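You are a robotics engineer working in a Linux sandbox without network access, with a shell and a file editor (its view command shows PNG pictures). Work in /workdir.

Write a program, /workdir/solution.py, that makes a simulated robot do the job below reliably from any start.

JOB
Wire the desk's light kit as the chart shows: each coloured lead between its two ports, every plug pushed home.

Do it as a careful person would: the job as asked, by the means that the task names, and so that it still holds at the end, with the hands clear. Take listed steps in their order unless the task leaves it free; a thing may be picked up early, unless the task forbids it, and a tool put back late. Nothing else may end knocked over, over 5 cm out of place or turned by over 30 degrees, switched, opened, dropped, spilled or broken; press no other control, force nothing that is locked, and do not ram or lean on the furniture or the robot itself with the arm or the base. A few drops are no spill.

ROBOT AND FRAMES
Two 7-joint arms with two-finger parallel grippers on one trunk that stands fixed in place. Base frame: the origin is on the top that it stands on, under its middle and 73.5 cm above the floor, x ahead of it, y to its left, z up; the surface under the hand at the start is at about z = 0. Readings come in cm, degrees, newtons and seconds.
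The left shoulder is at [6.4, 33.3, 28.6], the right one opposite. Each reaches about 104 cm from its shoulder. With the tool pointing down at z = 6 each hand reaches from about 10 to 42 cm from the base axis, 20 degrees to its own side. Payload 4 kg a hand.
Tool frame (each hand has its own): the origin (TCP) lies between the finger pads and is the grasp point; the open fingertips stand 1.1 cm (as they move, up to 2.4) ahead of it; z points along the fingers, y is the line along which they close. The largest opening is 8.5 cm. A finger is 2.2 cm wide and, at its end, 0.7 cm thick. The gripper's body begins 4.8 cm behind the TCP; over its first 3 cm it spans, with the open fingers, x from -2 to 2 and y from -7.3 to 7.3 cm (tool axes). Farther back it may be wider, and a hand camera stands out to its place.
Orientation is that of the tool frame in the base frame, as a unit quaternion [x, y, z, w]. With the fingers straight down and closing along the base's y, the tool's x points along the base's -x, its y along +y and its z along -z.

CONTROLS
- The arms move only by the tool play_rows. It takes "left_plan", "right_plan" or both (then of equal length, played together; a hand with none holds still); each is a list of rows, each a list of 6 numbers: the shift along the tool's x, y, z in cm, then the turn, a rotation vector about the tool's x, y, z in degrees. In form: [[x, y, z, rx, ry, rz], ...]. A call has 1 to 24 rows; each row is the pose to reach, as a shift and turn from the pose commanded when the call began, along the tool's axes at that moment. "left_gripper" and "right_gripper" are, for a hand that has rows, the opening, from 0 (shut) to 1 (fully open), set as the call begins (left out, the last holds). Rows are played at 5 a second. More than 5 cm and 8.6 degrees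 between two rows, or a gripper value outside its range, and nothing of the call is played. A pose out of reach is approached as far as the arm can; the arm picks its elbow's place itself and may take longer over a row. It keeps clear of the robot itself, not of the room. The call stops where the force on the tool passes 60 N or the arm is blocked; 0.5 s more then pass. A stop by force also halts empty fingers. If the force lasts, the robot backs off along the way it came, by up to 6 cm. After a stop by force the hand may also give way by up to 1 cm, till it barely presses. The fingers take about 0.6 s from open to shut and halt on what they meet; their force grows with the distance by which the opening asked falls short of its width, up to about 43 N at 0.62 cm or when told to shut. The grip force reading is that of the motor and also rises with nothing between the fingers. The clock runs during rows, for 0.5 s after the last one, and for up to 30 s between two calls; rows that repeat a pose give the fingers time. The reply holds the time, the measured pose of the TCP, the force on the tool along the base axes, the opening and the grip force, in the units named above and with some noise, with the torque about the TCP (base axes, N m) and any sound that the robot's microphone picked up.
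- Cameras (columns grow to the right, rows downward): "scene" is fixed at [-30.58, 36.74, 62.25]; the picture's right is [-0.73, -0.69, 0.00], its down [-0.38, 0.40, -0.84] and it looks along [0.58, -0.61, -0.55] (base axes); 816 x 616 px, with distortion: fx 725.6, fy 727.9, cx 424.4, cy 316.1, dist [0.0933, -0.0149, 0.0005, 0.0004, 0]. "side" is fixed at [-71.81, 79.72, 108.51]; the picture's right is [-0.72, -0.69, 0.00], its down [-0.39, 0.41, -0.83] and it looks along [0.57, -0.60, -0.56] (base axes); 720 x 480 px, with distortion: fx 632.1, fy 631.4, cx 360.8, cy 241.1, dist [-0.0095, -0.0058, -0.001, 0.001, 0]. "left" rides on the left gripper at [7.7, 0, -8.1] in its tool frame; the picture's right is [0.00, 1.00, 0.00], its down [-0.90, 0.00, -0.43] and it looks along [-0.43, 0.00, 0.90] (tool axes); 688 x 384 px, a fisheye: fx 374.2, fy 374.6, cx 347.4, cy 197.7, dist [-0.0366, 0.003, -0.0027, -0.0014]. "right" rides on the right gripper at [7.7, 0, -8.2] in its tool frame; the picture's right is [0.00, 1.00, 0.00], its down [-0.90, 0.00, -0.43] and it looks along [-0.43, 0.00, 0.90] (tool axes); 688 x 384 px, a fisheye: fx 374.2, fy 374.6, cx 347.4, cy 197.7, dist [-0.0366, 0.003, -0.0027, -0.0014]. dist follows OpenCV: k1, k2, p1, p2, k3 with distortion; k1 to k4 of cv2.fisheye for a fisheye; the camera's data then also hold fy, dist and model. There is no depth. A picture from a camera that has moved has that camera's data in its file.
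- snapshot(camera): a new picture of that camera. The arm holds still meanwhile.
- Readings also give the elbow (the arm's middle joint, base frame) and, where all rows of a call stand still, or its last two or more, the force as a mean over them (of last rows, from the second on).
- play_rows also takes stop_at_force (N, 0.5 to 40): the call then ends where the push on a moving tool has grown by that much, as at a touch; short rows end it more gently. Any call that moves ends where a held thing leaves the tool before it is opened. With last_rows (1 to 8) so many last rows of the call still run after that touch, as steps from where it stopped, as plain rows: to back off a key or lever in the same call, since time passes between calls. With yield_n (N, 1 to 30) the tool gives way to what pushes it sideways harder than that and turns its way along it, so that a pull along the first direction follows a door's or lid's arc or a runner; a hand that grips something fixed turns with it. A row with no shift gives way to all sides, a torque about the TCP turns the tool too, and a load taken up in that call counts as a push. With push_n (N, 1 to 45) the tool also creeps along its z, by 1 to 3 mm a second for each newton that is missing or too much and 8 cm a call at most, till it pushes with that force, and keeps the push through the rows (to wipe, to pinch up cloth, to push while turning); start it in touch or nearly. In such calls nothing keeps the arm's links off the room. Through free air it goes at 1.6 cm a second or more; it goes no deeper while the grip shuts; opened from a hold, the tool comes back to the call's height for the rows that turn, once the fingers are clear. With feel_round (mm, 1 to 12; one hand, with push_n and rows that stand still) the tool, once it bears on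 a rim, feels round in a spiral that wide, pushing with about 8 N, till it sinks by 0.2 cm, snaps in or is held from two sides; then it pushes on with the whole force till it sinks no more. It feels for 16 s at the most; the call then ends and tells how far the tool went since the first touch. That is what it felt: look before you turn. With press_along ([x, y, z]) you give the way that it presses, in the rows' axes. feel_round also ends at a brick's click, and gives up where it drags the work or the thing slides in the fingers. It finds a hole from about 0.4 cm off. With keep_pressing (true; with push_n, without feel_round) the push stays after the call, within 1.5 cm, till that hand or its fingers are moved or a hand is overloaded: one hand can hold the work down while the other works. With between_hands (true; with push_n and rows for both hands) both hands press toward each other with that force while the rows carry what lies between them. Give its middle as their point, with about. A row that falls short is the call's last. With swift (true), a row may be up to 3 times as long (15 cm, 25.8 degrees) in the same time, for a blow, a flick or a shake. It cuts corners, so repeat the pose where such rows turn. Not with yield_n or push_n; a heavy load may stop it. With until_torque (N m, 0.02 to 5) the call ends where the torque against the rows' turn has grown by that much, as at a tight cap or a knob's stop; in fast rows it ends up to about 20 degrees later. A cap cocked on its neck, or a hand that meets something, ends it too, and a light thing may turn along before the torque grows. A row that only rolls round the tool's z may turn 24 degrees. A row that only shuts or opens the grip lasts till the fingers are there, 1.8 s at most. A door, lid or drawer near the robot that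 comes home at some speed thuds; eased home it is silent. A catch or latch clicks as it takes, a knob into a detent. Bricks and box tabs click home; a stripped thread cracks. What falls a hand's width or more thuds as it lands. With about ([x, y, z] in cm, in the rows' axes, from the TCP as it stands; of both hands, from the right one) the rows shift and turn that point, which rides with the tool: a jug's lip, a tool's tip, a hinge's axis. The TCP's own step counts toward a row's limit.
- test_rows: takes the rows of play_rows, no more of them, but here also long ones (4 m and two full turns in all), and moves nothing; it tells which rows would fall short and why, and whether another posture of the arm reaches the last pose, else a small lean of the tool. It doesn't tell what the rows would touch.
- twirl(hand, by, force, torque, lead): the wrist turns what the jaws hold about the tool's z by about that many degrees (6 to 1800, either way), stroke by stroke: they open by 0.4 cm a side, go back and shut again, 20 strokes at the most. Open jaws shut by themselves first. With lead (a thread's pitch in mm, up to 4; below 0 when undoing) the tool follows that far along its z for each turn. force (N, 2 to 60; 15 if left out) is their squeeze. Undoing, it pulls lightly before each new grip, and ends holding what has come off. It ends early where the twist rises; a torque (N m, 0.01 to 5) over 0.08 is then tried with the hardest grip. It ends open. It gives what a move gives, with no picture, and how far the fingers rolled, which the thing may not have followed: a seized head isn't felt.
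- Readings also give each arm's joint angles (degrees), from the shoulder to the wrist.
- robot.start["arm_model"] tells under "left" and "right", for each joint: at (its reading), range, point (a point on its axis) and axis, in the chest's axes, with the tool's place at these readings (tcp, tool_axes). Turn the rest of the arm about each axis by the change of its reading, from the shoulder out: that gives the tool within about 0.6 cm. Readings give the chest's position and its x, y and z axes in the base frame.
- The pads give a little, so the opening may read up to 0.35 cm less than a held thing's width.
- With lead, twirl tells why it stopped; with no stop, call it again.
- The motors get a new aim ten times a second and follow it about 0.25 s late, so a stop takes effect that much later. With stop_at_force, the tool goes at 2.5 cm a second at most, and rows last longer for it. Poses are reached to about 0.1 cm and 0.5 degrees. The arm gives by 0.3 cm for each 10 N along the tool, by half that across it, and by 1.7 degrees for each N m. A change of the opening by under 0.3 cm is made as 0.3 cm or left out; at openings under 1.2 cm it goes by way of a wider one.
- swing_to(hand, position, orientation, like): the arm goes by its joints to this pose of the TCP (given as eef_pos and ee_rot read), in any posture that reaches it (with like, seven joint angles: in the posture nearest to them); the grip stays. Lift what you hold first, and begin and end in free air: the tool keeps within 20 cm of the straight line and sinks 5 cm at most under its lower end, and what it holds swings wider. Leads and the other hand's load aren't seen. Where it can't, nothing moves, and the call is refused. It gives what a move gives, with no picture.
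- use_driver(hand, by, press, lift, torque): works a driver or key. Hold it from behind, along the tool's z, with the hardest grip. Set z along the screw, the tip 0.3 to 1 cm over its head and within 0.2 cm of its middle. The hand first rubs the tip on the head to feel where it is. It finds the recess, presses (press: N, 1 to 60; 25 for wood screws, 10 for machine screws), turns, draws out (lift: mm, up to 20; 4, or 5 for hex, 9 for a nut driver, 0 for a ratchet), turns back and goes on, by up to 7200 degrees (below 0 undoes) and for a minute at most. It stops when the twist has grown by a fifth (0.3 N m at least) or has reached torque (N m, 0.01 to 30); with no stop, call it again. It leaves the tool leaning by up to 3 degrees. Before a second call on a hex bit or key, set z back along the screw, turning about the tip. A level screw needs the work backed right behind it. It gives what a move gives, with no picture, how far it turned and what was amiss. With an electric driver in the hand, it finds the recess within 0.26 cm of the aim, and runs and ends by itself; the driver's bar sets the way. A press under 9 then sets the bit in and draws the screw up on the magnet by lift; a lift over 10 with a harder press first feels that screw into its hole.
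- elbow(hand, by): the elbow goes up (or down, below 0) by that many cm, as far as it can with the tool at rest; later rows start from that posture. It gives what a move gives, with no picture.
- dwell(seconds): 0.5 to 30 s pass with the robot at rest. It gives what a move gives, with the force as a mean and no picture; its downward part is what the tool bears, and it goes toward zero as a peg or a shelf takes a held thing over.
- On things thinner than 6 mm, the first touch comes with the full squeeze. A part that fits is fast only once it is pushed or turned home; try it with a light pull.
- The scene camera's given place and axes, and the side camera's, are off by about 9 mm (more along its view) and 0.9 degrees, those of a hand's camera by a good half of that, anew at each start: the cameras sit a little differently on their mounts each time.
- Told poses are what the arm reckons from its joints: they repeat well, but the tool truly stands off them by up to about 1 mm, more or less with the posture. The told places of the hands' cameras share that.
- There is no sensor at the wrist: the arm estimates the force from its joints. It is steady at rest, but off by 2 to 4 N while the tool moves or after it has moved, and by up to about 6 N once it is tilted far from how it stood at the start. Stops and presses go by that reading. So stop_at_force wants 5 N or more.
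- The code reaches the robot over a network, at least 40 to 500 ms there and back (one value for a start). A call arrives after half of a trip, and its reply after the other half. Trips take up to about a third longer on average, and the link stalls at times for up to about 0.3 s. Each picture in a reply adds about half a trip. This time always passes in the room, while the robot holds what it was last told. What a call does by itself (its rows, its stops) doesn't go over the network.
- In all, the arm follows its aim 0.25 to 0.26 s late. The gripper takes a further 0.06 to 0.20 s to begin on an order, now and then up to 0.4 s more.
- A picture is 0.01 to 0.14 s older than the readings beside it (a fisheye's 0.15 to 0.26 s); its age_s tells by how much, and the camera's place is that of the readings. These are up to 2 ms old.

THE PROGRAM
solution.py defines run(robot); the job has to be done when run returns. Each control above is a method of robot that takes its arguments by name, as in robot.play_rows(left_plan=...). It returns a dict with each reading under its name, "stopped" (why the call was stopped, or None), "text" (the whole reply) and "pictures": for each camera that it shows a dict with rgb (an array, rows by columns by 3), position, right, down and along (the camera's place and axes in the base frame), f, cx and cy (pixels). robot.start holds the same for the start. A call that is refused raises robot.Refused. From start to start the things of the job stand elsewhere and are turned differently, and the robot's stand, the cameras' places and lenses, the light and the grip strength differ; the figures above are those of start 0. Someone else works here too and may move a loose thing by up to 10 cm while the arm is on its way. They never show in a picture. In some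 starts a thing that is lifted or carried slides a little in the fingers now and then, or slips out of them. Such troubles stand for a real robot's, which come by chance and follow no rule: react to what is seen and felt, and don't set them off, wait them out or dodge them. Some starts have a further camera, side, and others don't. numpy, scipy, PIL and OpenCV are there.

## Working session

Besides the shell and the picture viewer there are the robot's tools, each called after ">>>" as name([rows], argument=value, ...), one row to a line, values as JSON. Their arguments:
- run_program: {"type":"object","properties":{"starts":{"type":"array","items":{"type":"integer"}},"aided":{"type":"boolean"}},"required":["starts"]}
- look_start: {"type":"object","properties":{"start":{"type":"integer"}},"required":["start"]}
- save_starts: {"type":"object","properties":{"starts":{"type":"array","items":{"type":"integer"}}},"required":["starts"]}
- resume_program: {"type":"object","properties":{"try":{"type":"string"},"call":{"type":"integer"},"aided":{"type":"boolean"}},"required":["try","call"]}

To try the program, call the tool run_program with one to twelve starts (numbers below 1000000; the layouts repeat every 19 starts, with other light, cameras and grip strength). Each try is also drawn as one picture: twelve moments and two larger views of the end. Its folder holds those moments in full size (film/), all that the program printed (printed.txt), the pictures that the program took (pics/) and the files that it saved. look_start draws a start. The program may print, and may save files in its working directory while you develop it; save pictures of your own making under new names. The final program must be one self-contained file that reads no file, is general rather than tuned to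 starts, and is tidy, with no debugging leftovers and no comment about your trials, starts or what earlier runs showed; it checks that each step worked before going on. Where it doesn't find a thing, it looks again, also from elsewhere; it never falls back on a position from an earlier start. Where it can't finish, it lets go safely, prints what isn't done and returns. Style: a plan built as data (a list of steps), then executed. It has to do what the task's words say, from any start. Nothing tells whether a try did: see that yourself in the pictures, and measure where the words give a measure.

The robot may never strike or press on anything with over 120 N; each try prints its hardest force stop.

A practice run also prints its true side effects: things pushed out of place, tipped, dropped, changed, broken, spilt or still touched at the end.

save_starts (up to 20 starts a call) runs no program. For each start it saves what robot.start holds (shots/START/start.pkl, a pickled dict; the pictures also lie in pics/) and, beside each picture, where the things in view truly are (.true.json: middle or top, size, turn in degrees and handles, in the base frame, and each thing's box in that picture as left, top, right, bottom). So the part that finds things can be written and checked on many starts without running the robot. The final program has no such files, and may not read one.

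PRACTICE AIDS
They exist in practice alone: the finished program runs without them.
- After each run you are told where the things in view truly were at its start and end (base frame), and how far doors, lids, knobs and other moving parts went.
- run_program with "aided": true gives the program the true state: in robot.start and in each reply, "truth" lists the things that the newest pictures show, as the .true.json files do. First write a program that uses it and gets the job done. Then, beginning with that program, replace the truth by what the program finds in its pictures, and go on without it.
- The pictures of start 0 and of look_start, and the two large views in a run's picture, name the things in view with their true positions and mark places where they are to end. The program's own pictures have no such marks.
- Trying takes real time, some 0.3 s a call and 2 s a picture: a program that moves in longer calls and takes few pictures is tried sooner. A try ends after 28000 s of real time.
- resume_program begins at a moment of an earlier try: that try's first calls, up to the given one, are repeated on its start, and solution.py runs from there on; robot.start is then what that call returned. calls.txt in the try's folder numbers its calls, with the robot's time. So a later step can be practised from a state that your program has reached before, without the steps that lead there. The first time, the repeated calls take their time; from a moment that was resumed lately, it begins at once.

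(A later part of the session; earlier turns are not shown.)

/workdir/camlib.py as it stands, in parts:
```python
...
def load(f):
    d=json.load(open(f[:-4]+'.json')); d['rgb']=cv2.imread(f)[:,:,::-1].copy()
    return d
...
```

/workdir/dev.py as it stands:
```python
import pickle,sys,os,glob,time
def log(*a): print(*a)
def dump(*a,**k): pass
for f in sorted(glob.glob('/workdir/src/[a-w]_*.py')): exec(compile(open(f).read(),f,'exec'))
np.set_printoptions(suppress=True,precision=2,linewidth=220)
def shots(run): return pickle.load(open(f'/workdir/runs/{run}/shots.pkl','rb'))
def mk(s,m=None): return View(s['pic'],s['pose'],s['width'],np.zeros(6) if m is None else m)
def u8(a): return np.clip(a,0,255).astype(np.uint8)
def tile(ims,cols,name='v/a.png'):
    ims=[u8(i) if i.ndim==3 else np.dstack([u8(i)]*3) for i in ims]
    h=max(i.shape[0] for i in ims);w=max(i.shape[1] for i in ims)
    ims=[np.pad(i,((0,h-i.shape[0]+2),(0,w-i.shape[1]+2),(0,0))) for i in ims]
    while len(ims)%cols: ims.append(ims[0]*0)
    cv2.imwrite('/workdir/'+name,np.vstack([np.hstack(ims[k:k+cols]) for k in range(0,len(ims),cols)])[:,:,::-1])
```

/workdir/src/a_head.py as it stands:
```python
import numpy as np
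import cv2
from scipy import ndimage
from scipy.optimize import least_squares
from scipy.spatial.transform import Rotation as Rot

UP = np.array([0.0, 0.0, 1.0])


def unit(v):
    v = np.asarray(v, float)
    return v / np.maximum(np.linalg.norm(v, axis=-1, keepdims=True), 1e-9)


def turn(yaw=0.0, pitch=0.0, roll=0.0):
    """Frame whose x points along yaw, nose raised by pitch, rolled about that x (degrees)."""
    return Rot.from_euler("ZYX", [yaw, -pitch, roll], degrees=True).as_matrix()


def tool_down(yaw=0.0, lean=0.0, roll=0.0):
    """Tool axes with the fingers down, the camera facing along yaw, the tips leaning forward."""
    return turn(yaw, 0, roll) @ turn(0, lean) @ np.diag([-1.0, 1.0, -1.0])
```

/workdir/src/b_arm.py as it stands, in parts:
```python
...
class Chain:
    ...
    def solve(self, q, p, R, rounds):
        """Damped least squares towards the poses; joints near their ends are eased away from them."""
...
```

View /workdir/v/a.png

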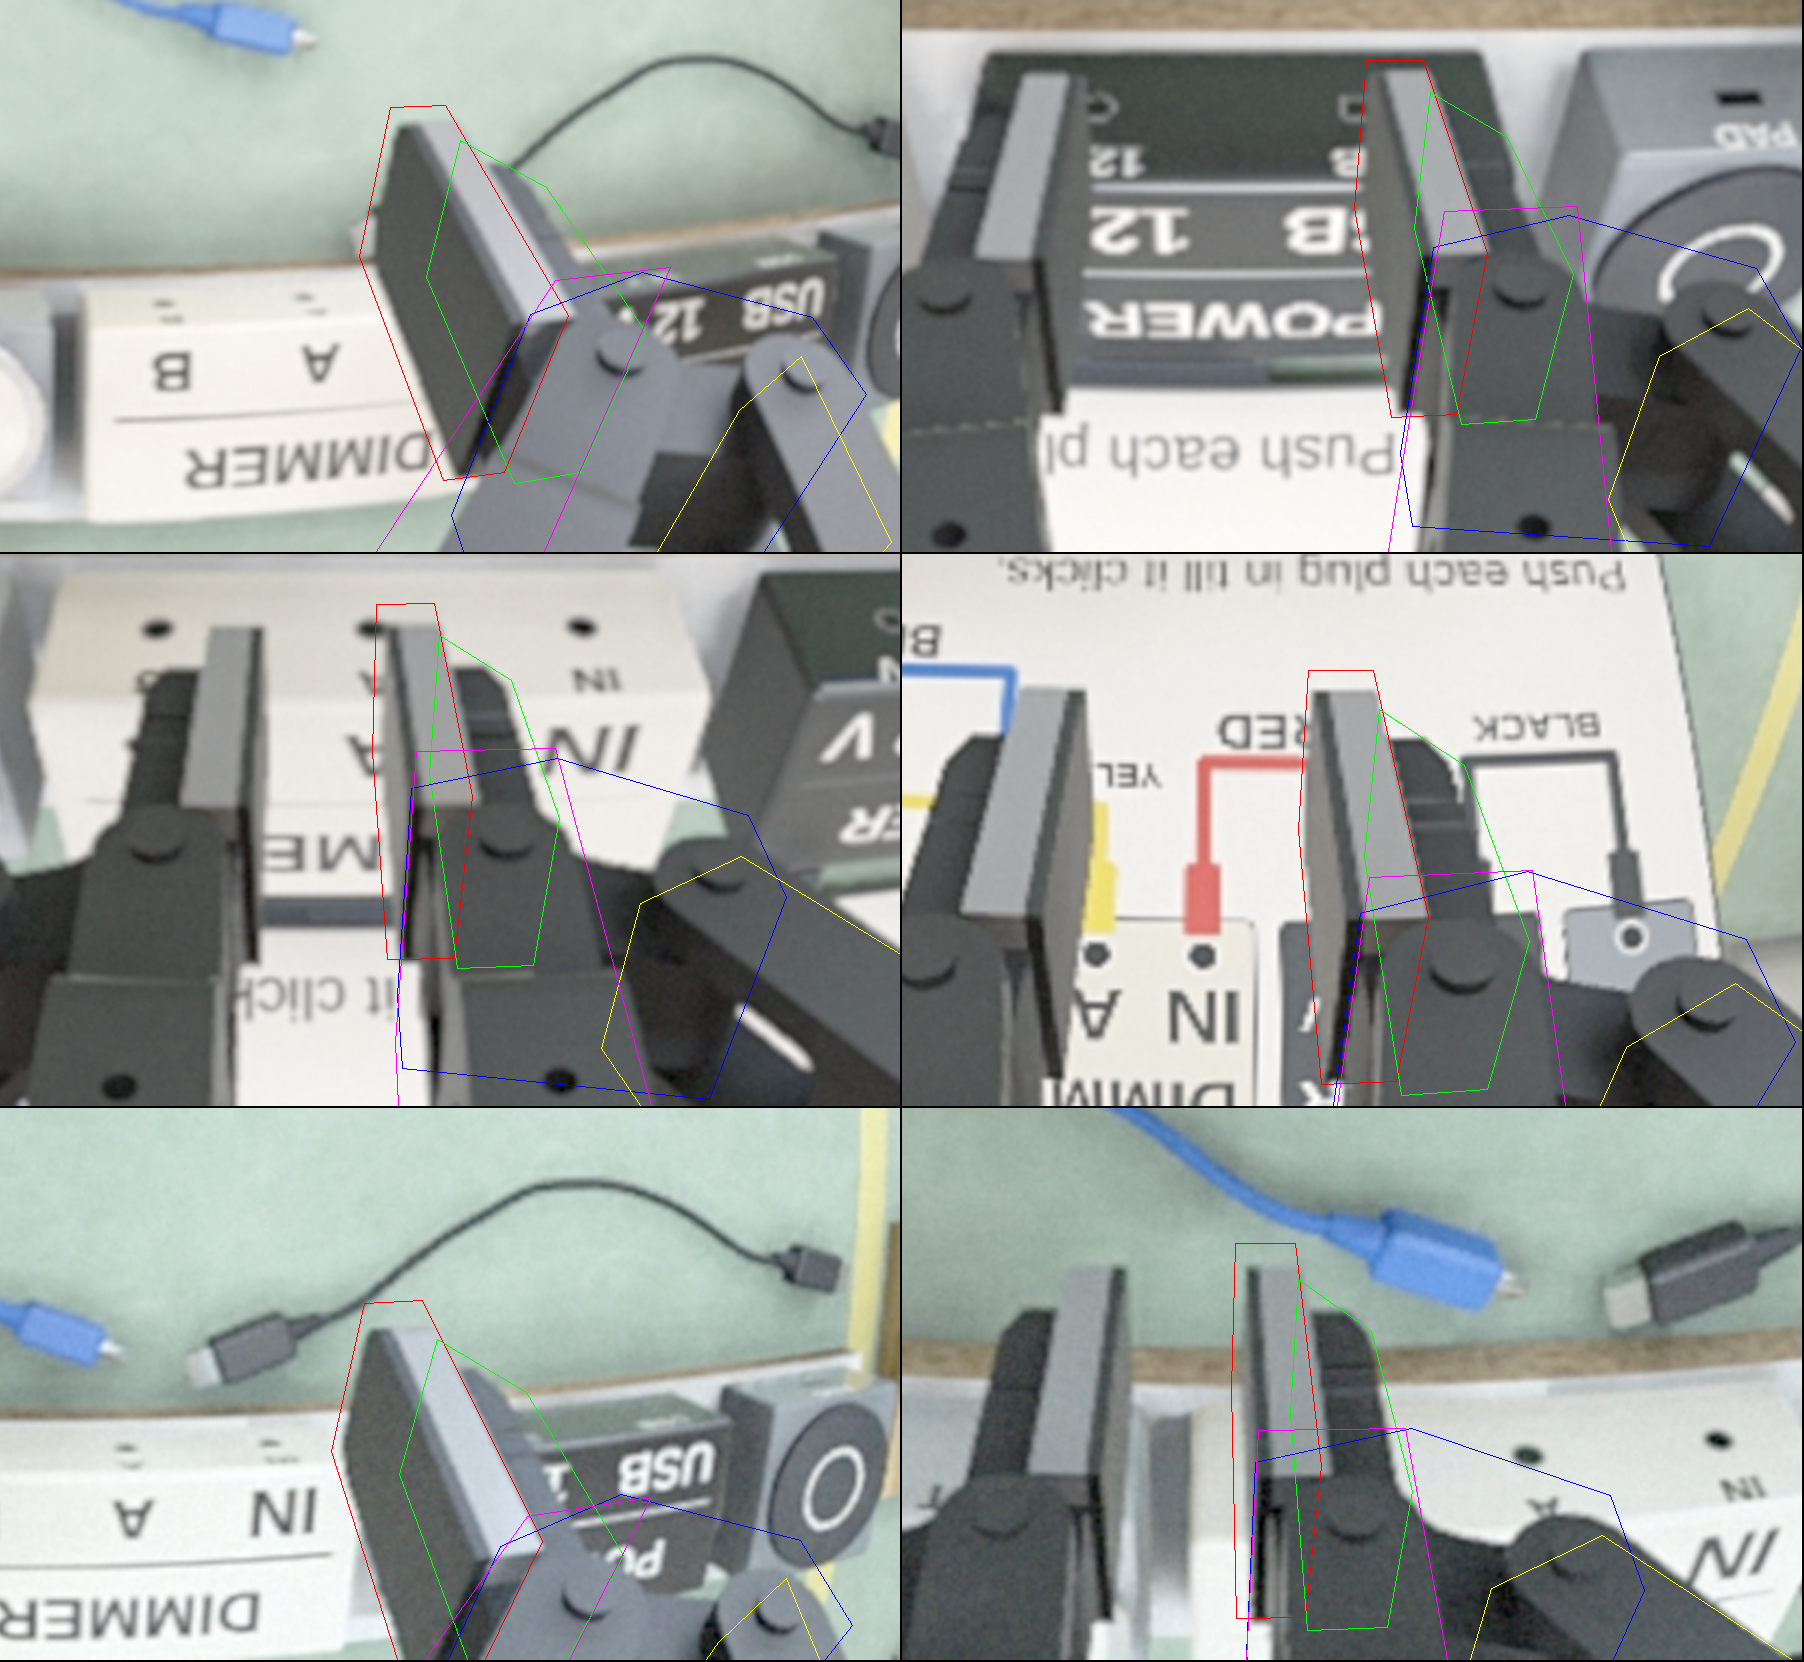

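```bash
cd /workdir; cat > src/c_view.py <<'EOF'


# ---------------------------------------------------------------- pictures

def fingertip(width):
    """How far the fingertips stand ahead of the TCP at this opening."""
    return np.sqrt(5.75 ** 2 - (width / 2 - 0.57) ** 2) - 3.32


def finger_boxes(width):
    """Low and high corners of boxes round the finger on the tool's +y side, from its pad to the gripper's body."""
    side, tip = width / 2, fingertip(width)
    return np.array([[[-1.1, side, tip - 3.8], [1.1, side + 0.8, tip]],
                     [[-0.8, side + 0.7, tip - 4.6], [0.8, side + 1.5, tip - 0.9]],
                     [[-1.95, side + 0.1, -7.5], [1.95, side + 1.4, tip - 3.85]],
                     [[-1.35, side + 0.1, -7.5], [1.35, side + 3.2, tip - 4.5]],
                     [[-1.35, 1.0, -7.5], [1.35, side * 0.6 + 4.6, tip - 5.6]],
                     [[-2.0, 1.0, -12.0], [2.0, 7.3, -4.8]]])


def corners(low, high):
    return np.array([[x, y, z] for x in (low[0], high[0]) for y in (low[1], high[1]) for z in (low[2], high[2])])


def fill(image, pixels, value):
    """Paints the convex hull of the pixel positions."""
    hull = cv2.convexHull(np.clip(np.round(pixels * 16), -1e5, 1e5).astype(np.int32))
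    cv2.fillConvexPoly(image, hull, value, shift=4)


class View:
    """A hand camera's picture, with the tool pose that it was taken from and the camera's mount error."""

    def __init__(self, picture, tool, width, mount):
        self.picture, self.tool, self.width = picture, tool, width
        self.rgb = picture["rgb"].astype(np.float32)
        told = np.array([picture["right"], picture["down"], picture["along"]], float).T
        self.told = np.array(picture["position"], float), Rot.from_matrix(told).as_matrix()
        self.focal = np.array([picture["f"], picture["fy"]])
        self.middle = np.array([picture["cx"], picture["cy"]])
        self.remount(mount)

    def remount(self, mount):
        p, R = self.told
        self.p, self.R = p + R @ mount[:3], R @ Rot.from_rotvec(mount[3:], degrees=True).as_matrix()

    def stretch(self, angle):
        return np.polyval([*self.picture["dist"][::-1], 1.0], angle * angle)

    def pixels(self, points):
        q = (np.asarray(points, float) - self.p) @ self.R
        r = np.maximum(np.hypot(q[..., 0], q[..., 1]), 1e-9)
        angle = np.minimum(np.arctan2(r, q[..., 2]), 1.3)
        return self.middle + self.focal * q[..., :2] * (angle * self.stretch(angle) / r)[..., None]

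    def at(self, image, points, outside=0.0):
        """Values of an image of this picture's size at a 2-d array of points in the room."""
        return cv2.remap(image, self.pixels(points).astype(np.float32), None, cv2.INTER_LINEAR,
                         borderMode=cv2.BORDER_CONSTANT, borderValue=(outside,) * 3)

    @cached_property
    def open_sight(self):
        """1 where the gripper does not hide the room."""
        image = np.ones(self.rgb.shape[:2], np.float32)
        for low, high in finger_boxes(self.width):
            for mirror in ([1, 1, 1], [1, -1, 1]):
                points = corners(np.maximum(low, [-9, 0, -7]), high) * mirror
                fill(image, self.pixels(self.tool[0] + points @ self.tool[1].T), 0.0)
        return cv2.erode(image, np.ones((3, 3)))

    @cached_property
    def shades(self):
        """For each pixel, how much it looks like each kind of plastic, judged against the green mat."""
        rgb = cv2.GaussianBlur(self.rgb, (0, 0), 0.6)
        r, g, b = rgb.transpose(2, 0, 1)
        mat = (g > 1.06 * r) & (g > 1.02 * b) & (g < 1.45 * np.minimum(r, b)) & (g > 60)
        r, g, b = (rgb / (np.median(rgb[mat], 0) if mat.any() else 160)).astype(np.float32).transpose(2, 0, 1)
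        found = {"red": (r - g) / (r + g + 0.16) / 0.3,
                 "yellow": np.minimum((g - b) / (g + b + 0.16) / 0.2, (r - b) / (r + b + 0.16) / 0.26),
                 "blue": np.minimum((b - r) / (b + r + 0.16) / 0.28, (b - g) / (b + g + 0.16) / 0.2)}
        found = {name: np.clip(image * 1.7 - 0.7, 0, 1) for name, image in found.items()}
        found["yellow"] *= 1 - found["red"]
        found["coloured"] = np.maximum.reduce(list(found.values()))
        plain = 1 - cv2.dilate(found["coloured"], np.ones((3, 3)))
        around = cv2.morphologyEx(cv2.GaussianBlur(np.minimum(g, 1.1), (0, 0), 2), cv2.MORPH_CLOSE, np.ones((41, 41)))
        found["dark"] = np.clip((0.82 - np.maximum.reduce([r, g, b]) / (around + 0.01)) / 0.3, 0, 1) * plain
        grey = cv2.GaussianBlur(((r + b) / 2 - g) / (g + 0.03), (0, 0), 0.8)
        found["black"] = np.clip(grey / 0.07 - 0.15, 0, 1) * plain
        return found


def grid(origin, row_axis, rows, column_axis, columns):
    """Points of a plane: origin + rows along one axis + columns along another."""
    return origin + np.multiply.outer(rows, row_axis)[:, None] + np.multiply.outer(columns, column_axis)[None]


def peak(score):
    """Row, column (between cells) and height of the highest point of a score map."""
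    i, j = np.unravel_index(np.argmax(score), score.shape)
    if not (0 < i < score.shape[0] - 1 and 0 < j < score.shape[1] - 1):
        return float(i), float(j), -1.0

    def vertex(a, b, c):
        return 0.5 * (a - c) / min(a - 2 * b + c, -1e-9)

    return i + vertex(*score[i - 1:i + 2, j]), j + vertex(*score[i, j - 1:j + 2]), float(score[i, j])
EOF
sed -i '1i from dataclasses import dataclass, field, replace\nfrom functools import cache, cached_property\n' src/a_head.py
cat > src/e_board.py <<'EOF'


# ---------------------------------------------------------------- the kit's board

# Each port's place along the board (to the left of DIMMER A) and how it looks.
PORTS = {"PAD": (27.0, "slot"), "POWER USB": (18.25, "framed slot"), "POWER 12 V": (12.25, "ring"),
         "DIMMER IN": (4.5, "hole"), "DIMMER A": (0.0, "hole"), "DIMMER B": (-4.5, "hole"),
         "SPOT": (-11.0, "hole"), "STRIP": (-17.15, "hole")}
PORT_HEIGHT = 3.7


@dataclass
class Board:
    """The board's frame: the origin on the table under DIMMER A, x into the ports, y to the left."""
    x: float
    y: float
    yaw: float

    @cached_property
    def axes(self):
        return turn(self.yaw)

    def world(self, points):
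        return np.asarray(points, float) @ self.axes.T + [self.x, self.y, 0]

    def local(self, points):
        return (np.asarray(points, float) - [self.x, self.y, 0]) @ self.axes

    def port(self, name):
        return self.world([0, PORTS[name][0], PORT_HEIGHT])


@cache
def port_template(look, cell, blur):
    half = 1.05 if "slot" in look else 0.7
    z, y = np.meshgrid(*[np.arange(-round(h / cell), round(h / cell) + 1) * cell for h in (0.62, half)],
                       indexing="ij")
    outside = np.maximum(abs(y) - 0.66, abs(z) - 0.3) if "slot" in look else np.hypot(y, z) - 0.34
    shade = np.exp(-((outside - 0.06) / 0.06) ** 2) if look in ("ring", "framed slot") \
        else np.clip(outside / cell + 0.5, 0, 1)
    return cv2.GaussianBlur(shade.astype(np.float32), (0, 0), blur / cell)


def port_scores(view, look, centre, along, reach, cell):
    """How well a port of this look matches at each cell within reach (up, along) of a point on the port faces."""
    template = port_template(look, cell, round(0.0022 * np.linalg.norm(centre - view.p) + 0.01, 2))
    rows, columns = [np.arange(-n, n + 1) * cell for n in np.array(template.shape) // 2 + np.round(np.divide(reach, cell))]
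    patch = view.at(view.rgb.mean(2), grid(centre, UP, rows, along, columns))
    return np.nan_to_num(cv2.matchTemplate(patch, template, cv2.TM_CCOEFF_NORMED), posinf=0, neginf=0)


def find_board(view):
    """The board's rough frame, from the row of ports that matches best anywhere in front of the robot."""
    cell, best = 0.08, (0.45, None)
    for x in np.arange(view.p[0] + 6, view.p[0] + 26, 0.5):
        centre = np.array([x, view.p[1], PORT_HEIGHT])
        scores = {look: cv2.dilate(port_scores(view, look, centre, [0, 1, 0], (1.8, 56), cell), np.ones((7, 9)))
                  for look in {look for _, look in PORTS.values()}}
        total = np.mean([np.roll(scores[look], -round(y / cell), 1) for y, look in PORTS.values()], 0)
        i, j = np.unravel_index(np.argmax(total), total.shape)
        if total[i, j] > best[0]:
            best = total[i, j], centre + cell * np.array([0, j - total.shape[1] // 2, i - total.shape[0] // 2])
    log('find_board', best)
    return None if best[1] is None else Board(best[1][0], best[1][1], 0.0)


def adjust(views, board):
    """Fits the camera's mount error and the board's frame to the ports in the views. None if they don't agree."""
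    x = np.r_[np.zeros(6), board.x, board.y, board.yaw]
    for reach in (2.0, 1.2, 0.6, 0.3):
        sightings, board = [], Board(*x[6:])
        for view in views:
            view.remount(x[:6])
            for name, (_, look) in PORTS.items():
                cell, guess = 0.04, board.port(name)
                scores = port_scores(view, look, guess, board.axes[:, 1], (reach, reach), cell)
                i, j, score = peak(scores)
                place = guess + cell * ((i - len(scores) // 2) * UP + (j - len(scores) // 2) * board.axes[:, 1])
                if score > 0.7 and view.at(view.open_sight, place[None, None]) > 0.99:
                    sightings.append((view, name, view.pixels(place)))
        if len(sightings) < 12:
            return None

        def misses(x):
            board = Board(*x[6:])
            for view in views:
                view.remount(x[:6])
            return np.concatenate([(v.pixels(board.port(name)) - pixel) / 0.6 for v, name, pixel in sightings]
                                  + [x[:6] / 0.5])

        x = least_squares(misses, least_squares(misses, x, loss="soft_l1").x, loss="cauchy").x
    off = np.linalg.norm(misses(x)[:-6].reshape(-1, 2), axis=1) * 0.6
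    log('adjust', len(off), np.median(off), off.max(), x)
    return (x[:6], Board(*x[6:])) if (off < 1.5).sum() >= 12 and np.median(off) < 1.0 else None
EOF
cat > t10.py <<'EOF'
from dev import *
R=pickle.load(open('v/ref.pkl','rb'))
for run,x in R.items():
    S=shots(run)
    for o,ks in((0,(4,5,6,7)),(6,(11,12,13,14))):
        V=[mk(S[k]) for k in ks];t=time.time()
        b=find_board(V[1]);t1=time.time()-t
        r=adjust(V,b) if b else None
        print(run,x[o:o+6],x[12:16],round(t1,1),round(time.time()-t,1))
EOF
python t10.py
```

```text
find_board (np.float32(0.9351777), array([ 32.53, -15.95,   3.3 ]))
adjust 29 0.19649012993096868 0.5992259820621877 [  0.13   0.05  -0.53   0.2   -0.12   0.03  32.39 -15.88   0.07]
005_start0 [ 0.08  0.08 -0.52  0.22 -0.06  0.01] [ 32.43 -15.89   3.7    0.09] 1.6 2.4
find_board (np.float32(0.7661702), array([ 33.01, -15.32,   2.34]))
adjust 25 0.2680395421410695 1.044903910584748 [ -0.1    0.12  -1.17  -0.17  -0.92  -0.25  32.48 -15.93   0.11]
005_start0 [-0.08  0.07 -1.17 -0.19 -0.91 -0.26] [ 32.43 -15.89   3.7    0.09] 1.5 2.2
find_board (np.float32(0.8318451), array([ 32.47, -31.17,   3.7 ]))
adjust 22 0.35253317110786164 1.550345003442451 [ -0.2   -0.25   0.28  -0.51   0.13  -0.34  32.67 -31.03   0.46]
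005_start12 [-0.17 -0.35  0.16 -0.61  0.14 -0.28] [ 32.58 -31.11   3.7    0.42] 1.5 2.3
find_board (np.float32(0.8080228), array([ 32.49, -31.23,   4.34]))
adjust 17 0.8423914852975004 2.0501161986791914 [  0.57  -0.22   0.76  -0.21  -0.06   0.05  32.68 -30.95   0.35]
005_start12 [ 0.48 -0.37  0.65 -0.42 -0.07  0.14] [ 32.58 -31.11   3.7    0.42] 1.3 2.1
find_board (np.float32(0.93681586), array([ 28.03, -21.38,   3.22]))
adjust 26 0.21880776671176944 1.0926204434039677 [  0.2   -0.4   -0.44  -0.23  -0.02   0.07  27.43 -21.03   0.  ]
005_start15 [ 0.18 -0.33 -0.41 -0.15  0.08  0.06] [ 27.48 -20.99   3.7    0.03] 1.3 2.0
find_board (np.float32(0.82101375), array([ 27.98, -20.45,   2.9 ]))
adjust 22 0.2310977104549675 1.2892185910641978 [ -0.19  -0.1   -0.63  -0.13  -0.08   0.42  27.51 -20.99   0.08]
005_start15 [-0.21 -0.13 -0.6  -0.18 -0.11  0.47] [ 27.48 -20.99   3.7    0.03] 1.3 2.0
find_board (np.float32(0.9426526), array([ 32.51, -10.86,   4.26]))
adjust 23 0.14206537956532214 1.0580648517798519 [ -0.61  -0.51   0.57  -0.08   0.31   0.07  32.46 -11.11   0.12]
005_start6 [-0.6  -0.47  0.62 -0.    0.26  0.13] [ 32.47 -11.12   3.7    0.03] 1.3 1.9
find_board (np.float32(0.7395018), array([ 31.87, -10.9 ,   2.98]))
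adjust 26 0.2592420862059854 0.9423240801469394 [ -0.22   0.88   0.36  -0.13   0.4    0.07  32.46 -11.16   0.02]
005_start6 [-0.2   0.89  0.39 -0.12  0.42  0.05] [ 32.47 -11.12   3.7    0.03] 1.3 2.0
find_board (np.float32(0.9370762), array([ 32.55, -11.74,   3.54]))
adjust 25 0.23556264405510013 0.5479908514015711 [  0.31  -0.04  -0.15   0.12   0.41  -0.46  32.44 -10.94   0.31]
006_start1 [ 0.32  0.   -0.1   0.16  0.39 -0.47] [ 32.47 -10.92   3.7    0.31] 1.2 1.9
find_board (np.float32(0.67536855), array([ 32.5 , -10.73,   2.9 ]))
adjust 27 0.2858722235868725 0.7837381711566234 [ -0.34   0.37  -0.63  -0.02  -0.13  -0.08  32.59 -10.89   0.44]
006_start1 [-0.3   0.26 -0.66 -0.03 -0.27  0.02] [ 32.47 -10.92   3.7    0.31] 1.2 2.0
find_board (np.float32(0.9303395), array([ 32.54, -10.12,   3.14]))
adjust 25 0.21503578078944038 1.445215250782679 [ -0.78   0.25  -0.04   0.03  -0.2   -0.04  32.46 -11.06  -0.11]
006_start10 [-0.8   0.3   0.    0.13 -0.13 -0.03] [ 32.48 -11.05   3.7   -0.16] 1.3 2.0
find_board (np.float32(0.6562496), array([ 31.98, -11.56,   4.1 ]))
adjust 26 0.25102623844616245 0.7211840903505233 [  0.07   0.14   1.09  -0.33   0.57  -0.16  32.51 -10.97  -0.01]
006_start10 [-0.    0.12  1.14 -0.37  0.6  -0.06] [ 32.48 -11.05   3.7   -0.16] 1.4 2.2
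find_board (np.float32(0.9305814), array([ 32.02, -21.33,   3.78]))
adjust 26 0.24616009195239016 1.2850868200128605 [  0.68   0.18   0.23   0.09  -0.67  -0.24  32.43 -21.04   0.13]
006_start11 [ 0.67  0.21  0.26  0.12 -0.64 -0.25] [ 32.46 -21.01   3.7    0.15] 1.4 2.2
find_board (np.float32(0.7508132), array([ 32.05, -20.72,   3.54]))
adjust 25 0.2476466861219554 1.0180242070426897 [ -0.25   0.52   0.09   0.14   0.36   0.42  32.5  -20.91   0.29]
006_start11 [-0.34  0.44  0.11 -0.02  0.3   0.54] [ 32.46 -21.01   3.7    0.15] 1.3 2.1
find_board (np.float32(0.9456533), array([ 32.07, -11.3 ,   4.02]))
adjust 25 0.3899904831155919 0.9995501149686724 [  0.02  -0.03   0.67  -0.22   0.1   -0.27  32.55 -10.94   0.32]
006_start13 [ 0.03  0.01  0.75 -0.19  0.05 -0.19] [ 32.56 -10.95   3.7    0.22] 1.4 2.2
find_board (np.float32(0.682259), array([ 32.41, -10.68,   3.38]))
adjust 26 0.34155026615441164 0.7755206730213466 [ -0.45  -0.13  -0.18  -0.72  -0.3    0.1   32.55 -11.13   0.1 ]
006_start13 [-0.29 -0.04 -0.11 -0.56 -0.24  0.02] [ 32.56 -10.95   3.7    0.22] 1.5 2.2
find_board (np.float32(0.93298244), array([ 32.51, -10.8 ,   3.94]))
adjust 24 0.23598569186055574 1.097273627420135 [ -0.49  -0.32   0.52  -0.47   0.28  -0.67  32.52 -10.97   0.45]
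006_start16 [-0.46 -0.29  0.55 -0.42  0.26 -0.62] [ 32.51 -10.95   3.7    0.34] 1.5 2.3
find_board (np.float32(0.696018), array([ 31.94, -11.39,   3.86]))
adjust 26 0.2235891916599897 0.5855771190189378 [ -0.2    0.74  -0.01   0.9    0.23  -0.64  32.48 -10.9    0.33]
006_start16 [-0.27  0.76  0.04  0.84  0.27 -0.67] [ 32.51 -10.95   3.7    0.34] 1.6 2.4
find_board (np.float32(0.9149488), array([ 33.01, -11.25,   3.3 ]))
adjust 26 0.3119879101798888 0.8856005559132519 [  0.39   0.12  -0.4    0.59  -0.15   0.14  32.61 -11.07   0.27]
006_start17 [ 0.43  0.05 -0.49  0.52 -0.11  0.08] [ 32.56 -11.01   3.7    0.32] 1.4 2.2
find_board (np.float32(0.66343653), array([ 32.48, -10.87,   3.7 ]))
adjust 26 0.42620109543436524 1.1313147081504356 [ -0.04   0.05  -0.47   0.27  -0.14  -0.1   32.5  -10.83   0.51]
006_start17 [-0.17 -0.02 -0.53  0.03 -0.3   0.06] [ 32.56 -11.01   3.7    0.32] 1.4 2.1
find_board (np.float32(0.88790417), array([ 32.38, -10.89,   2.34]))
adjust 26 0.19591936802785676 0.7818571319926709 [ -0.12   0.8   -1.05  -0.05   0.05  -0.03  32.5  -10.87   0.33]
006_start2 [-0.08  0.8  -1.01 -0.08 -0.    0.05] [ 32.5  -10.84   3.7    0.2 ] 1.3 2.1
find_board (np.float32(0.63206077), array([ 31.46, -10.85,   3.78]))
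adjust 26 0.2558746226359336 0.8667484363137933 [  0.06   0.46   0.    -0.43  -0.1    0.59  32.46 -10.85   0.01]
006_start2 [ 0.05  0.52  0.05 -0.38 -0.08  0.45] [ 32.5  -10.84   3.7    0.2 ] 1.3 2.0
find_board (np.float32(0.94273), array([ 32.06, -11.46,   4.18]))
adjust 24 0.1519680478479391 0.5424182623874032 [  0.12   0.06   0.64   0.12   0.12  -0.46  32.42 -10.99   0.05]
006_start3 [ 0.12  0.1   0.66  0.16  0.12 -0.41] [ 32.44 -10.99   3.7   -0.02] 1.4 2.1
find_board (np.float32(0.6451156), array([ 39.49, -12.86,   5.22]))
006_start3 [0.33 0.28 1.   0.38 0.2  0.02] [ 32.44 -10.99   3.7   -0.02] 1.3 1.4
find_board (np.float32(0.8427075), array([ 32.46, -10.33,   4.58]))
adjust 22 0.2264677409599425 1.082755629184321 [ -0.35  -0.66   1.2   -0.14  -0.12   0.29  32.45 -10.94   0.01]
006_start4 [-0.36 -0.59  1.27 -0.09 -0.12  0.3 ] [ 32.49 -10.94   3.7   -0.02] 1.3 2.0
find_board (np.float32(0.64066637), array([ 41.95, -15.43,   4.26]))
006_start4 [ 0.32 -0.01  0.32  0.34 -0.15  0.2 ] [ 32.49 -10.94   3.7   -0.02] 1.3 1.4
find_board (np.float32(0.92819154), array([ 32.51, -11.33,   3.14]))
adjust 25 0.2540317490354448 0.6365939555446658 [  0.02   0.01   0.12  -0.46   0.5   -0.12  32.41 -11.15   0.28]
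006_start5 [ 0.08  0.05  0.14 -0.42  0.46 -0.04] [ 32.42 -11.1    3.7    0.12] 1.4 2.0
find_board (np.float32(0.70411396), array([ 41.54, -15.17,   5.06]))
006_start5 [ 0.69 -0.02 -0.35  0.34 -0.06  0.19] [ 32.42 -11.1    3.7    0.12] 1.4 1.5
find_board (np.float32(0.85197514), array([ 32.52, -26.21,   4.02]))
adjust 22 0.3857397547019167 1.2125485140267445 [  0.19  -0.16   0.77   0.16  -0.21  -0.19  32.57 -26.07   0.42]
006_start8 [ 0.26 -0.13  0.8   0.19 -0.3  -0.04] [ 32.53 -26.02   3.7    0.19] 1.3 2.0
find_board (np.float32(0.79505116), array([ 33.01, -26.29,   2.58]))
adjust 26 0.20675735314199423 0.8662038820848875 [  0.26   0.14  -1.18   0.19  -0.32  -0.22  32.64 -25.93  -0.04]
006_start8 [ 0.14  0.02 -1.25  0.23 -0.28 -0.38] [ 32.53 -26.02   3.7    0.19] 1.3 2.1
find_board (np.float32(0.9282172), array([ 32.03, -11.23,   4.18]))
adjust 24 0.19660055394569967 0.5157604908959957 [  0.14   0.14   1.1    0.49   0.26  -0.11  32.44 -11.03   0.18]
006_start9 [ 0.18  0.18  1.17  0.5   0.17 -0.04] [ 32.46 -10.99   3.7    0.07] 1.3 2.0
find_board (np.float32(0.6576452), array([ 33.05, -11.19,   3.06]))
adjust 26 0.17202197233247057 0.7368373057132124 [  0.41  -0.07  -0.64   0.49   0.21  -0.23  32.49 -10.96  -0.06]
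006_start9 [ 0.37 -0.07 -0.61  0.52  0.19 -0.32] [ 32.46 -10.99   3.7    0.07] 1.4 2.1
```

```bash
cd /workdir; cat > src/f_leads.py <<'EOF'


# ---------------------------------------------------------------- plugs and cords

CORD_LENGTH = 20
SEATED = 1.48  # from a port's face to the middle of a plug that is home
TIP = 2.4  # from a plug's middle to the end of its metal tip, and to the end of its boot


def half_body(colour):
    return np.array([1.3, 0.85, 0.6] if colour == "black" else [1.3, 0.7, 0.7])


@cache
def plug_parts(colour):
    """Corner points of a plug's body, boot and metal tip, and of the room in which its cord may leave."""
    def ring(x, radius):
        return [[x, radius * np.cos(a), radius * np.sin(a)] for a in np.arange(12) * np.pi / 6]

    core = corners(0.2 - half_body(colour), half_body(colour) - 0.2)
    rounding = unit(grid(np.zeros(3), [1, 0, 0], [-1, 0, 1], [0, 1, 0], [-1, 0, 1])[:, :, None] + np.outer([-1, 0, 1], UP))
    tip = corners([1.2, -0.6, -0.22], [TIP, 0.6, 0.22]) if colour == "black" else ring(1.2, 0.25) + ring(TIP, 0.25)
    return ((core[:, None] + 0.2 * rounding.reshape(-1, 3)).reshape(-1, 3), np.array(ring(-1.3, 0.45) + ring(-TIP, 0.3)),
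            np.array(tip), np.array(ring(-2.3, 0.5) + ring(-4.0, 1.2)))


@dataclass
class Plug:
    """A plug's middle and axes (x towards its tip), and the port that it sits in, if any."""
    colour: str
    centre: np.ndarray
    axes: np.ndarray
    port: str = None
    quality: float = 1.0

    @property
    def yaw(self):
        return np.degrees(np.arctan2(self.axes[1, 0], self.axes[0, 0]))

    def world(self, points):
        return self.centre + np.asarray(points, float) @ self.axes.T

    def moved(self, change):
        """The plug shifted along and turned about (degrees) its own axes."""
        return replace(self, centre=self.world(change[:3]),
                       axes=self.axes @ Rot.from_rotvec(change[3:], degrees=True).as_matrix())


@dataclass
class Lead:
    """The plugs of a lead that could be seen, and its cord as points from the first one's boot on."""
    colour: str
    plugs: list = field(default_factory=list)
    cord: np.ndarray = field(default_factory=lambda: np.zeros((0, 3)))


def evidence(view, board, shade, points):
    """How much the points look like the shade, and how much that counts: not where other things cover them."""
    seen = view.at(view.shades[shade], points)
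    weight = view.at(view.open_sight, points) * np.clip(1 - view.at(view.shades["coloured"], points) + seen, 0, 1)
    eye, ray = board.local(view.p), (points - view.p) @ board.axes
    for height, edge in ((0, -0.7), (1.8, -0.7), (6.1, -0.1)):
        crossing = eye + ray * (height - eye[2]) / np.minimum(ray[..., 2:], -1e-3)
        weight *= (crossing[..., 0] < edge) | (abs(crossing[..., 1] - 3) > 30)
    return seen, weight


class Patch:
    """A view's surroundings of a plug, on a plane that is square to the line of sight."""
    CELL, CELLS, FINER = 0.06, 132, 3

    def __init__(self, view, board, plug):
        self.eye, self.range = view.p, np.linalg.norm(plug.centre - view.p)
        along = unit(plug.centre - view.p)
        right = unit(np.cross(view.R[:, 1], along))
        self.axes = np.array([right, np.cross(along, right), along]).T
        ticks = (np.arange(self.CELLS) - (self.CELLS - 1) / 2) * self.CELL
        points = grid(plug.centre, self.axes[:, 1], ticks, right, ticks)
        self.seen, self.weight = evidence(view, board, plug.colour, points)
        self.dark = view.at(view.shades["dark"], points)

    def draw(self, plug, parts):
        size = self.CELLS * self.FINER
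        image = np.zeros((size, size), np.float32)
        for part in parts:
            q = (plug.world(plug_parts(plug.colour)[part]) - self.eye) @ self.axes
            fill(image, q[:, :2] / q[:, 2:] * self.range * self.FINER / self.CELL + (size - 1) / 2, 1.0)
        image = cv2.resize(image, (self.CELLS,) * 2, interpolation=cv2.INTER_AREA)
        return cv2.GaussianBlur(image, (0, 0), 0.7 + self.range / 60)

    def outline(self, plug):
        return self.draw(plug, (0, 1, 2) if plug.colour == "black" else (0, 1))

    def focus(self, plug):
        """The weights, narrowed to the plug and a rim round it."""
        return self.weight * cv2.dilate(self.outline(plug), np.ones((19, 19))) * (1 - self.draw(plug, (3,)))


def fit_plug(views, board, plug, freedom, rounds=8):
    """Moves the plug till its outline fits the views; freedom is the likely error of each of its six coordinates."""
    patches = [patch for patch in (Patch(view, board, plug) for view in views) if patch.focus(plug).sum() > 200]
    if not patches:
        return replace(plug, quality=0.0)
    free, change = np.flatnonzero(freedom), np.zeros(6)
    steps, stiffness = np.diag([0.06, 0.06, 0.08, 3, 3, 3])[free], np.diag(4.0 / np.array(freedom)[free] ** 2)
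    for _ in range(rounds):
        normal, pull = stiffness.copy(), -stiffness @ change[free]
        for patch in patches:
            weight = patch.focus(plug.moved(change)).ravel() * min(1.0, (20 / patch.range) ** 2)
            miss = (patch.seen - patch.outline(plug.moved(change))).ravel()
            slopes = np.array([(patch.outline(plug.moved(change + step)) - patch.outline(plug.moved(change - step))).ravel()
                               for step in steps]) / (2 * steps.sum(1))[:, None]
            normal += slopes * weight @ slopes.T
            pull += slopes * weight @ miss
        step = np.linalg.solve(normal, pull)
        change[free] += 1.5 * step
        if np.all(abs(step) < 0.15 * steps.sum(1)):
            break
    plug = plug.moved(change)
    wrong = area = dark = body = shown = 0.0
    for patch in patches:
        weight, outline = patch.focus(plug), patch.outline(plug)
        wrong, area = wrong + (weight * (patch.seen - outline) ** 2).sum(), area + (weight * outline).sum()
        weight = weight * patch.draw(plug, (0,))
        dark, body = dark + (weight * patch.dark).sum(), body + weight.sum()
        shown = max(shown, (patch.weight * outline).sum() / (outline.sum() + 1))
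    quality = (1 - wrong / (area + 1)) * min(1.0, 0.4 + shown)
    return replace(plug, quality=quality * (min(1.0, 4 * dark / (body + 1)) if plug.colour == "black" else 1))


@cache
def plug_template(colour, yaw, cell):
    """Weights that add up what a plug covers, seen from above, and take off a rim round it."""
    ticks = np.arange(-round(3.3 / cell), round(3.3 / cell) + 1) * cell
    x, y, _ = (grid(np.zeros(3), [1, 0, 0], ticks, [0, 1, 0], ticks) @ turn(yaw)).transpose(2, 0, 1)
    outside = np.minimum(np.maximum(abs(x) - 1.3, abs(y) - half_body(colour)[1]), np.maximum(abs(x + 1.8) - 0.6, abs(y) - 0.33))
    if colour == "black":
        outside = np.minimum(outside, np.maximum(abs(x - 1.8) - 0.6, abs(y) - 0.6))
    inside, rim = outside < -0.03, (outside > 0.35) & (outside < 0.8) & (x > -TIP)
    return (inside / inside.sum() - rim / rim.sum()).astype(np.float32) / 2


def spot_plugs(views, board, colour, low, high, count):
    """Likely places of loose plugs between two corners of the table, the likeliest first."""
    cell, yaws = 0.15, range(-180, 180, 15)
    points = grid(0.8 * UP, [1, 0, 0], np.arange(low[0], high[0], cell), [0, 1, 0], np.arange(low[1], high[1], cell))
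    seen, weight = np.array([evidence(view, board, colour, points) for view in views]).transpose(1, 0, 2, 3)
    weight *= np.array([(np.linalg.norm(points - view.p, axis=2) / 40) ** -3 for view in views]) * 10
    signed = ((2 * seen - 1) * weight).sum(0) / (weight.sum(0) + 0.2)
    scores = np.array([cv2.filter2D(signed, -1, plug_template(colour, yaw, cell)) for yaw in yaws])
    found = []
    while len(found) < count and scores.max() > 0.45:
        k, i, j = np.unravel_index(np.argmax(scores), scores.shape)
        found.append(Plug(colour, points[i, j] * [1, 1, 0] + UP * half_body(colour)[2], turn(yaws[k]), quality=scores[k, i, j]))
        blank = np.arange(k - 7, k + 8) % len(yaws) if colour == "black" else slice(None)
        scores[blank, max(i - 13, 0):i + 14, max(j - 13, 0):j + 14] = 0
    return found


def trace_cord(views, board, plug, far_plug=None):
    """Follows the cord from the plug's boot in steps of 1 cm. Gives its points and how plainly it was seen."""
    shade = "dark" if plug.colour == "black" else plug.colour
    bends, rises = [a.ravel() for a in np.meshgrid(np.radians(np.arange(-24, 25, 8)), [-0.4, -0.2, 0, 0.2, 0.4])]
    paths, heading = plug.world([[[-TIP, 0, 0]]]), np.radians([plug.yaw + 180])
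    gain = plain = np.zeros(1)
    for left in range(CORD_LENGTH - 1, -1, -1):
        parent = np.repeat(np.arange(len(paths)), len(bends))
        bend, rise = np.tile(bends, len(paths)), np.tile(rises, len(paths))
        heading, start = heading[parent] + bend, paths[parent, -1]
        end = start + np.c_[np.cos(heading), np.sin(heading), rise]
        end[:, 2] = np.maximum(end[:, 2], 0.22)
        probes = np.stack([(start + end) / 2, end], 1)
        seen, weight = np.array([evidence(view, board, shade, probes) for view in views]).transpose(1, 0, 2, 3)
        look = (((seen * weight).sum(0) + 0.1) / (weight.sum(0) + 0.2)).mean(1)
        plain = plain[parent] + look
        gain = gain[parent] + look - 1.2 * bend ** 2 - 0.3 * abs(rise) * (end[:, 2] > 0.22) - 0.02 * end[:, 2]
        rank = gain.copy()
        if far_plug is not None:
            rank -= 1.5 * np.maximum(0, np.linalg.norm(end - far_plug.world([-TIP, 0, 0]), axis=1) - left - 0.7)
        order = np.argsort(-rank)
        _, first = np.unique(np.round(np.c_[end * 4, heading * 5][order]) @ [1e9, 1e6, 1e3, 1], return_index=True)
        keep = order[np.sort(first)[:150]]
        paths = np.concatenate([paths[parent[keep]], end[keep, None]], 1)
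        heading, gain, plain = heading[keep], gain[keep], plain[keep]
    return paths[0], plain[0] / CORD_LENGTH


def find_lead(views, board, colour, seated):
    """Looks for the lead's loose plugs and its cord; seated lists its plugs that are known to be home."""
    plugs = list(seated)
    if len(plugs) < 2:
        low, high = (-1, board.y - 48), (board.x + 3, board.y + 50)
        rated = []
        for guess in spot_plugs(views, board, colour, low, high, 8 if colour == "black" else 4):
            plug = fit_plug(views, board, guess, [1, 1, 0, 0, 0, 20], 5)
            plain = trace_cord(views, board, plug)[1] if plug.quality > 0.5 else 0
            log('   cand', colour, plug.centre, round(plug.yaw), np.array([guess.quality, plug.quality, plain]))
            if plain > 0.5:
                rated.append((plug.quality + plain / 2, plug))
        for _, plug in sorted(rated, key=lambda pair: -pair[0]):
            if len(plugs) < 2 and all(1.3 < np.linalg.norm(plug.centre - known.centre) < 27 for known in plugs):
                plugs.append(plug)
    return Lead(colour, plugs, trace_cord(views, board, *plugs)[0]) if plugs else Lead(colour)
EOF
cat >> dev.py <<'EOF'
def things(t): return t['things'] if isinstance(t,dict) else (t or [])
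def overlay(v,leads,sc=1):
    im=cv2.resize(u8(v.rgb),None,fx=sc,fy=sc,interpolation=cv2.INTER_CUBIC)
    def P(p): return (v.pixels(p)+.5)*sc-.5
    for L in leads:
        for p in L.plugs:
            for part in plug_parts(p.colour)[:3]:
                cv2.polylines(im,[cv2.convexHull(np.round(P(p.world(part))*16).astype(np.int32))],True,(255,0,255),1,cv2.LINE_AA,4)
        for q in (P(L.cord) if len(L.cord) else []): cv2.circle(im,tuple(np.round(q*16).astype(int).tolist()),24,(255,255,255),-1,cv2.LINE_AA,4)
    return im
EOF
cat > t11.py <<'EOF'
from dev import *
import dev
R=pickle.load(open('v/ref.pkl','rb'));ims=[]
for run in sys.argv[1:]:
    x=R[run];S=shots(run);B=Board(x[12],x[13],x[15])
    V=[mk(S[k],x[:6]) for k in(2,3)];t=time.time()
    leads=[find_lead(V,B,c,[]) for c in('black','red','yellow','blue')]
    print(run,round(time.time()-t,1))
    T=[t for k in(2,3) for t in things(S[k]['truth'])]
    for L in leads:
        for p in L.plugs:
            t=min([t for t in T if t['name']==L.colour+' plug'],key=lambda t:np.linalg.norm(p.centre-t['centre']))
            print(L.colour,p.centre-t['centre'],round((p.yaw-90-t['yaw']+180)%360-180,1),round(p.quality,2),'end',np.linalg.norm(L.cord[-1]-L.plugs[-1].world([-TIP,0,0])).round(1))
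    ims+=[overlay(v,leads,1.3) for v in V]
tile(ims,2)
EOF
python t11.py 006_start13 006_start17 006_start4
```

```text
   cand black [ 18.06 -14.5    0.6 ] -71 [0.89 0.92 0.89]
   cand black [ 18.24 -15.07   0.6 ] 108 [0.83 0.85 0.32]
   cand black [17.3   9.84  0.6 ] 74 [0.79 0.91 0.89]
   cand black [21.79 34.52  0.6 ] 178 [0.75 0.55 0.71]
   cand black [17.41 10.23  0.6 ] -103 [0.72 0.84 0.41]
   cand black [22.17 34.52  0.6 ] 1 [0.59 0.44 0.  ]
   cand black [23.74 34.62  0.6 ] -174 [0.54 0.26 0.  ]
   cand black [24.4  34.69  0.6 ] 5 [0.5  0.13 0.  ]
   cand red [20.41 17.63  0.7 ] 75 [0.97 0.97 0.95]
   cand red [21.28 -6.82  0.7 ] -71 [0.95 0.98 0.95]
   cand red [20.17 16.37  0.7 ] -98 [0.63 0.72 0.45]
   cand red [20.94 -5.5   0.7 ] 101 [0.61 0.67 0.25]
   cand yellow [ 20.22 -29.33   0.7 ] -61 [0.96 0.97 0.95]
   cand yellow [15.   -5.39  0.7 ] 87 [0.93 0.95 0.95]
   cand yellow [24.7  21.64  0.7 ] 178 [0.69 0.65 0.61]
   cand yellow [22.61 21.62  0.7 ] 177 [0.66 0.67 0.65]
   cand blue [ 26.31 -35.13   0.7 ] -81 [0.93 0.99 0.95]
   cand blue [ 30.19 -10.92   0.7 ] 64 [0.89 0.98 0.95]
   cand blue [28.81 31.15  0.7 ] -113 [0.8  0.62 0.21]
   cand blue [33.56 30.72  0.7 ] 52 [0.76 0.48 0.  ]
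006_start13 3.3
black [ 0.06 -0.2   0.  ] 0.3 0.92 end 1.4
black [ 0.   -0.16  0.  ] -0.3 0.91 end 1.4
red [ 0.08 -0.12  0.  ] 0.1 0.98 end 1.5
red [ 0.01 -0.07  0.  ] 0.4 0.97 end 1.5
yellow [ 0.12 -0.13  0.  ] 0.5 0.97 end 1.4
yellow [ 0.1  -0.09  0.  ] 2.5 0.95 end 1.4
blue [ 0.21 -0.13  0.  ] 0.5 0.99 end 1.6
blue [ 0.09 -0.02  0.  ] 1.0 0.98 end 1.6
   cand black [29.35 18.47  0.6 ] 77 [0.75 0.86 0.91]
   cand black [29.4  18.62  0.6 ] -102 [0.75 0.82 0.49]
   cand black [21.72 34.92  0.6 ] 176 [0.74 0.66 0.72]
   cand black [29.13 -6.23  0.6 ] -67 [0.73 0.93 0.91]
   cand black [29.26 -6.63  0.6 ] 110 [0.72 0.85 0.47]
   cand black [22.2 34.9  0.6] 1 [0.59 0.54 0.39]
   cand black [23.58 34.99  0.6 ] -175 [0.54 0.35 0.  ]
   cand black [-0.81  9.67  0.6 ] -173 [0.52 0.29 0.  ]
   cand red [21.85 23.22  0.7 ] 93 [0.91 0.97 0.94]
   cand red [30.61  0.43  0.7 ] -51 [0.82 0.98 0.94]
   cand red [21.88 21.97  0.7 ] -91 [0.67 0.79 0.19]
   cand red [29.51  1.98  0.7 ] 121 [0.49 0.54 0.51]
   cand yellow [17.29 -4.58  0.7 ] 66 [0.94 0.97 0.95]
   cand yellow [ 14.42 -29.     0.7 ] -80 [0.94 0.96 0.95]
   cand yellow [24.1  21.89  0.7 ] 177 [0.74 0.73 0.62]
   cand yellow [ 14.31 -27.62   0.7 ] 90 [0.66 0.67 0.1 ]
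   cand blue [ 26.45 -14.72   0.7 ] 71 [0.97 0.98 0.94]
   cand blue [ 26.06 -39.31   0.7 ] -74 [0.96 0.97 0.94]
   cand blue [28.69 31.05  0.7 ] 83 [0.82 0.64 0.48]
   cand blue [33.62 31.11  0.7 ] 86 [0.76 0.64 0.53]
006_start17 3.5
black [ 0.13 -0.13  0.  ] 1.4 0.93 end 2.1
black [-0.05  0.47  0.  ] 3.3 0.86 end 2.1
red [0.01 0.03 0.  ] 0.9 0.98 end 1.6
red [-0.15  0.12  0.  ] 0.3 0.97 end 1.6
yellow [-0.01 -0.08  0.  ] -0.2 0.97 end 1.6
yellow [ 0.02 -0.3   0.  ] -0.0 0.96 end 1.6
blue [ 0.05 -0.02  0.  ] -0.8 0.98 end 1.7
blue [ 0.16 -0.21  0.  ] 0.4 0.97 end 1.7
   cand black [23.46  3.54  0.6 ] 44 [0.92 0.91 0.95]
   cand black [ 11.61 -17.82   0.6 ] -101 [0.88 0.89 0.95]
   cand black [23.7   3.79  0.6 ] -134 [0.85 0.85 0.35]
   cand black [ 11.49 -18.26   0.6 ] 77 [0.82 0.83 0.3 ]
   cand black [21.87 34.75  0.6 ] 179 [0.75 0.61 0.74]
   cand black [22.45 34.73  0.6 ] 2 [0.58 0.48 0.  ]
   cand black [ 3.71 -1.03  0.6 ] -105 [0.55 0.26 0.  ]
   cand black [ 3.75 -0.91  0.6 ] 80 [0.53 0.26 0.  ]
   cand red [  6.87 -18.48   0.7 ] -97 [0.95 0.96 0.95]
   cand red [16.26  4.2   0.7 ] 51 [0.94 0.98 0.95]
   cand red [  7.   -17.28   0.7 ] 85 [0.64 0.7  0.11]
   cand red [15.2   2.63  0.7 ] -120 [0.5  0.53 0.1 ]
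   cand yellow [19.41 -3.89  0.7 ] 71 [0.97 0.97 0.95]
   cand yellow [ 18.78 -28.39   0.7 ] -75 [0.92 0.97 0.95]
   cand yellow [24.38 21.8   0.7 ] 177 [0.69 0.64 0.62]
   cand yellow [27.23 21.85  0.7 ] 5 [0.65 0.6  0.82]
   cand blue [ 26.37 -14.65   0.7 ] 57 [0.97 0.97 0.95]
   cand blue [ 19.6  -38.19   0.7 ] -89 [0.97 0.98 0.95]
   cand blue [28.82 30.99  0.7 ] 87 [0.81 0.71 0.46]
   cand blue [33.69 31.    0.7 ] 50 [0.81 0.71 0.32]
006_start4 3.3
black [-0.04  0.04  0.  ] 0.2 0.91 end 1.5
black [-0.09 -0.02  0.  ] 0.8 0.89 end 1.5
red [0.06 0.1  0.  ] 1.0 0.98 end 1.6
red [-0.03 -0.08  0.  ] -1.6 0.96 end 1.6
yellow [0.01 0.01 0.  ] 0.4 0.97 end 1.5
yellow [-0.02 -0.09  0.  ] -0.9 0.97 end 1.5
blue [-0.   -0.09  0.  ] -0.2 0.98 end 1.5
blue [-0.03  0.05  0.  ] -0.4 0.97 end 1.5
```

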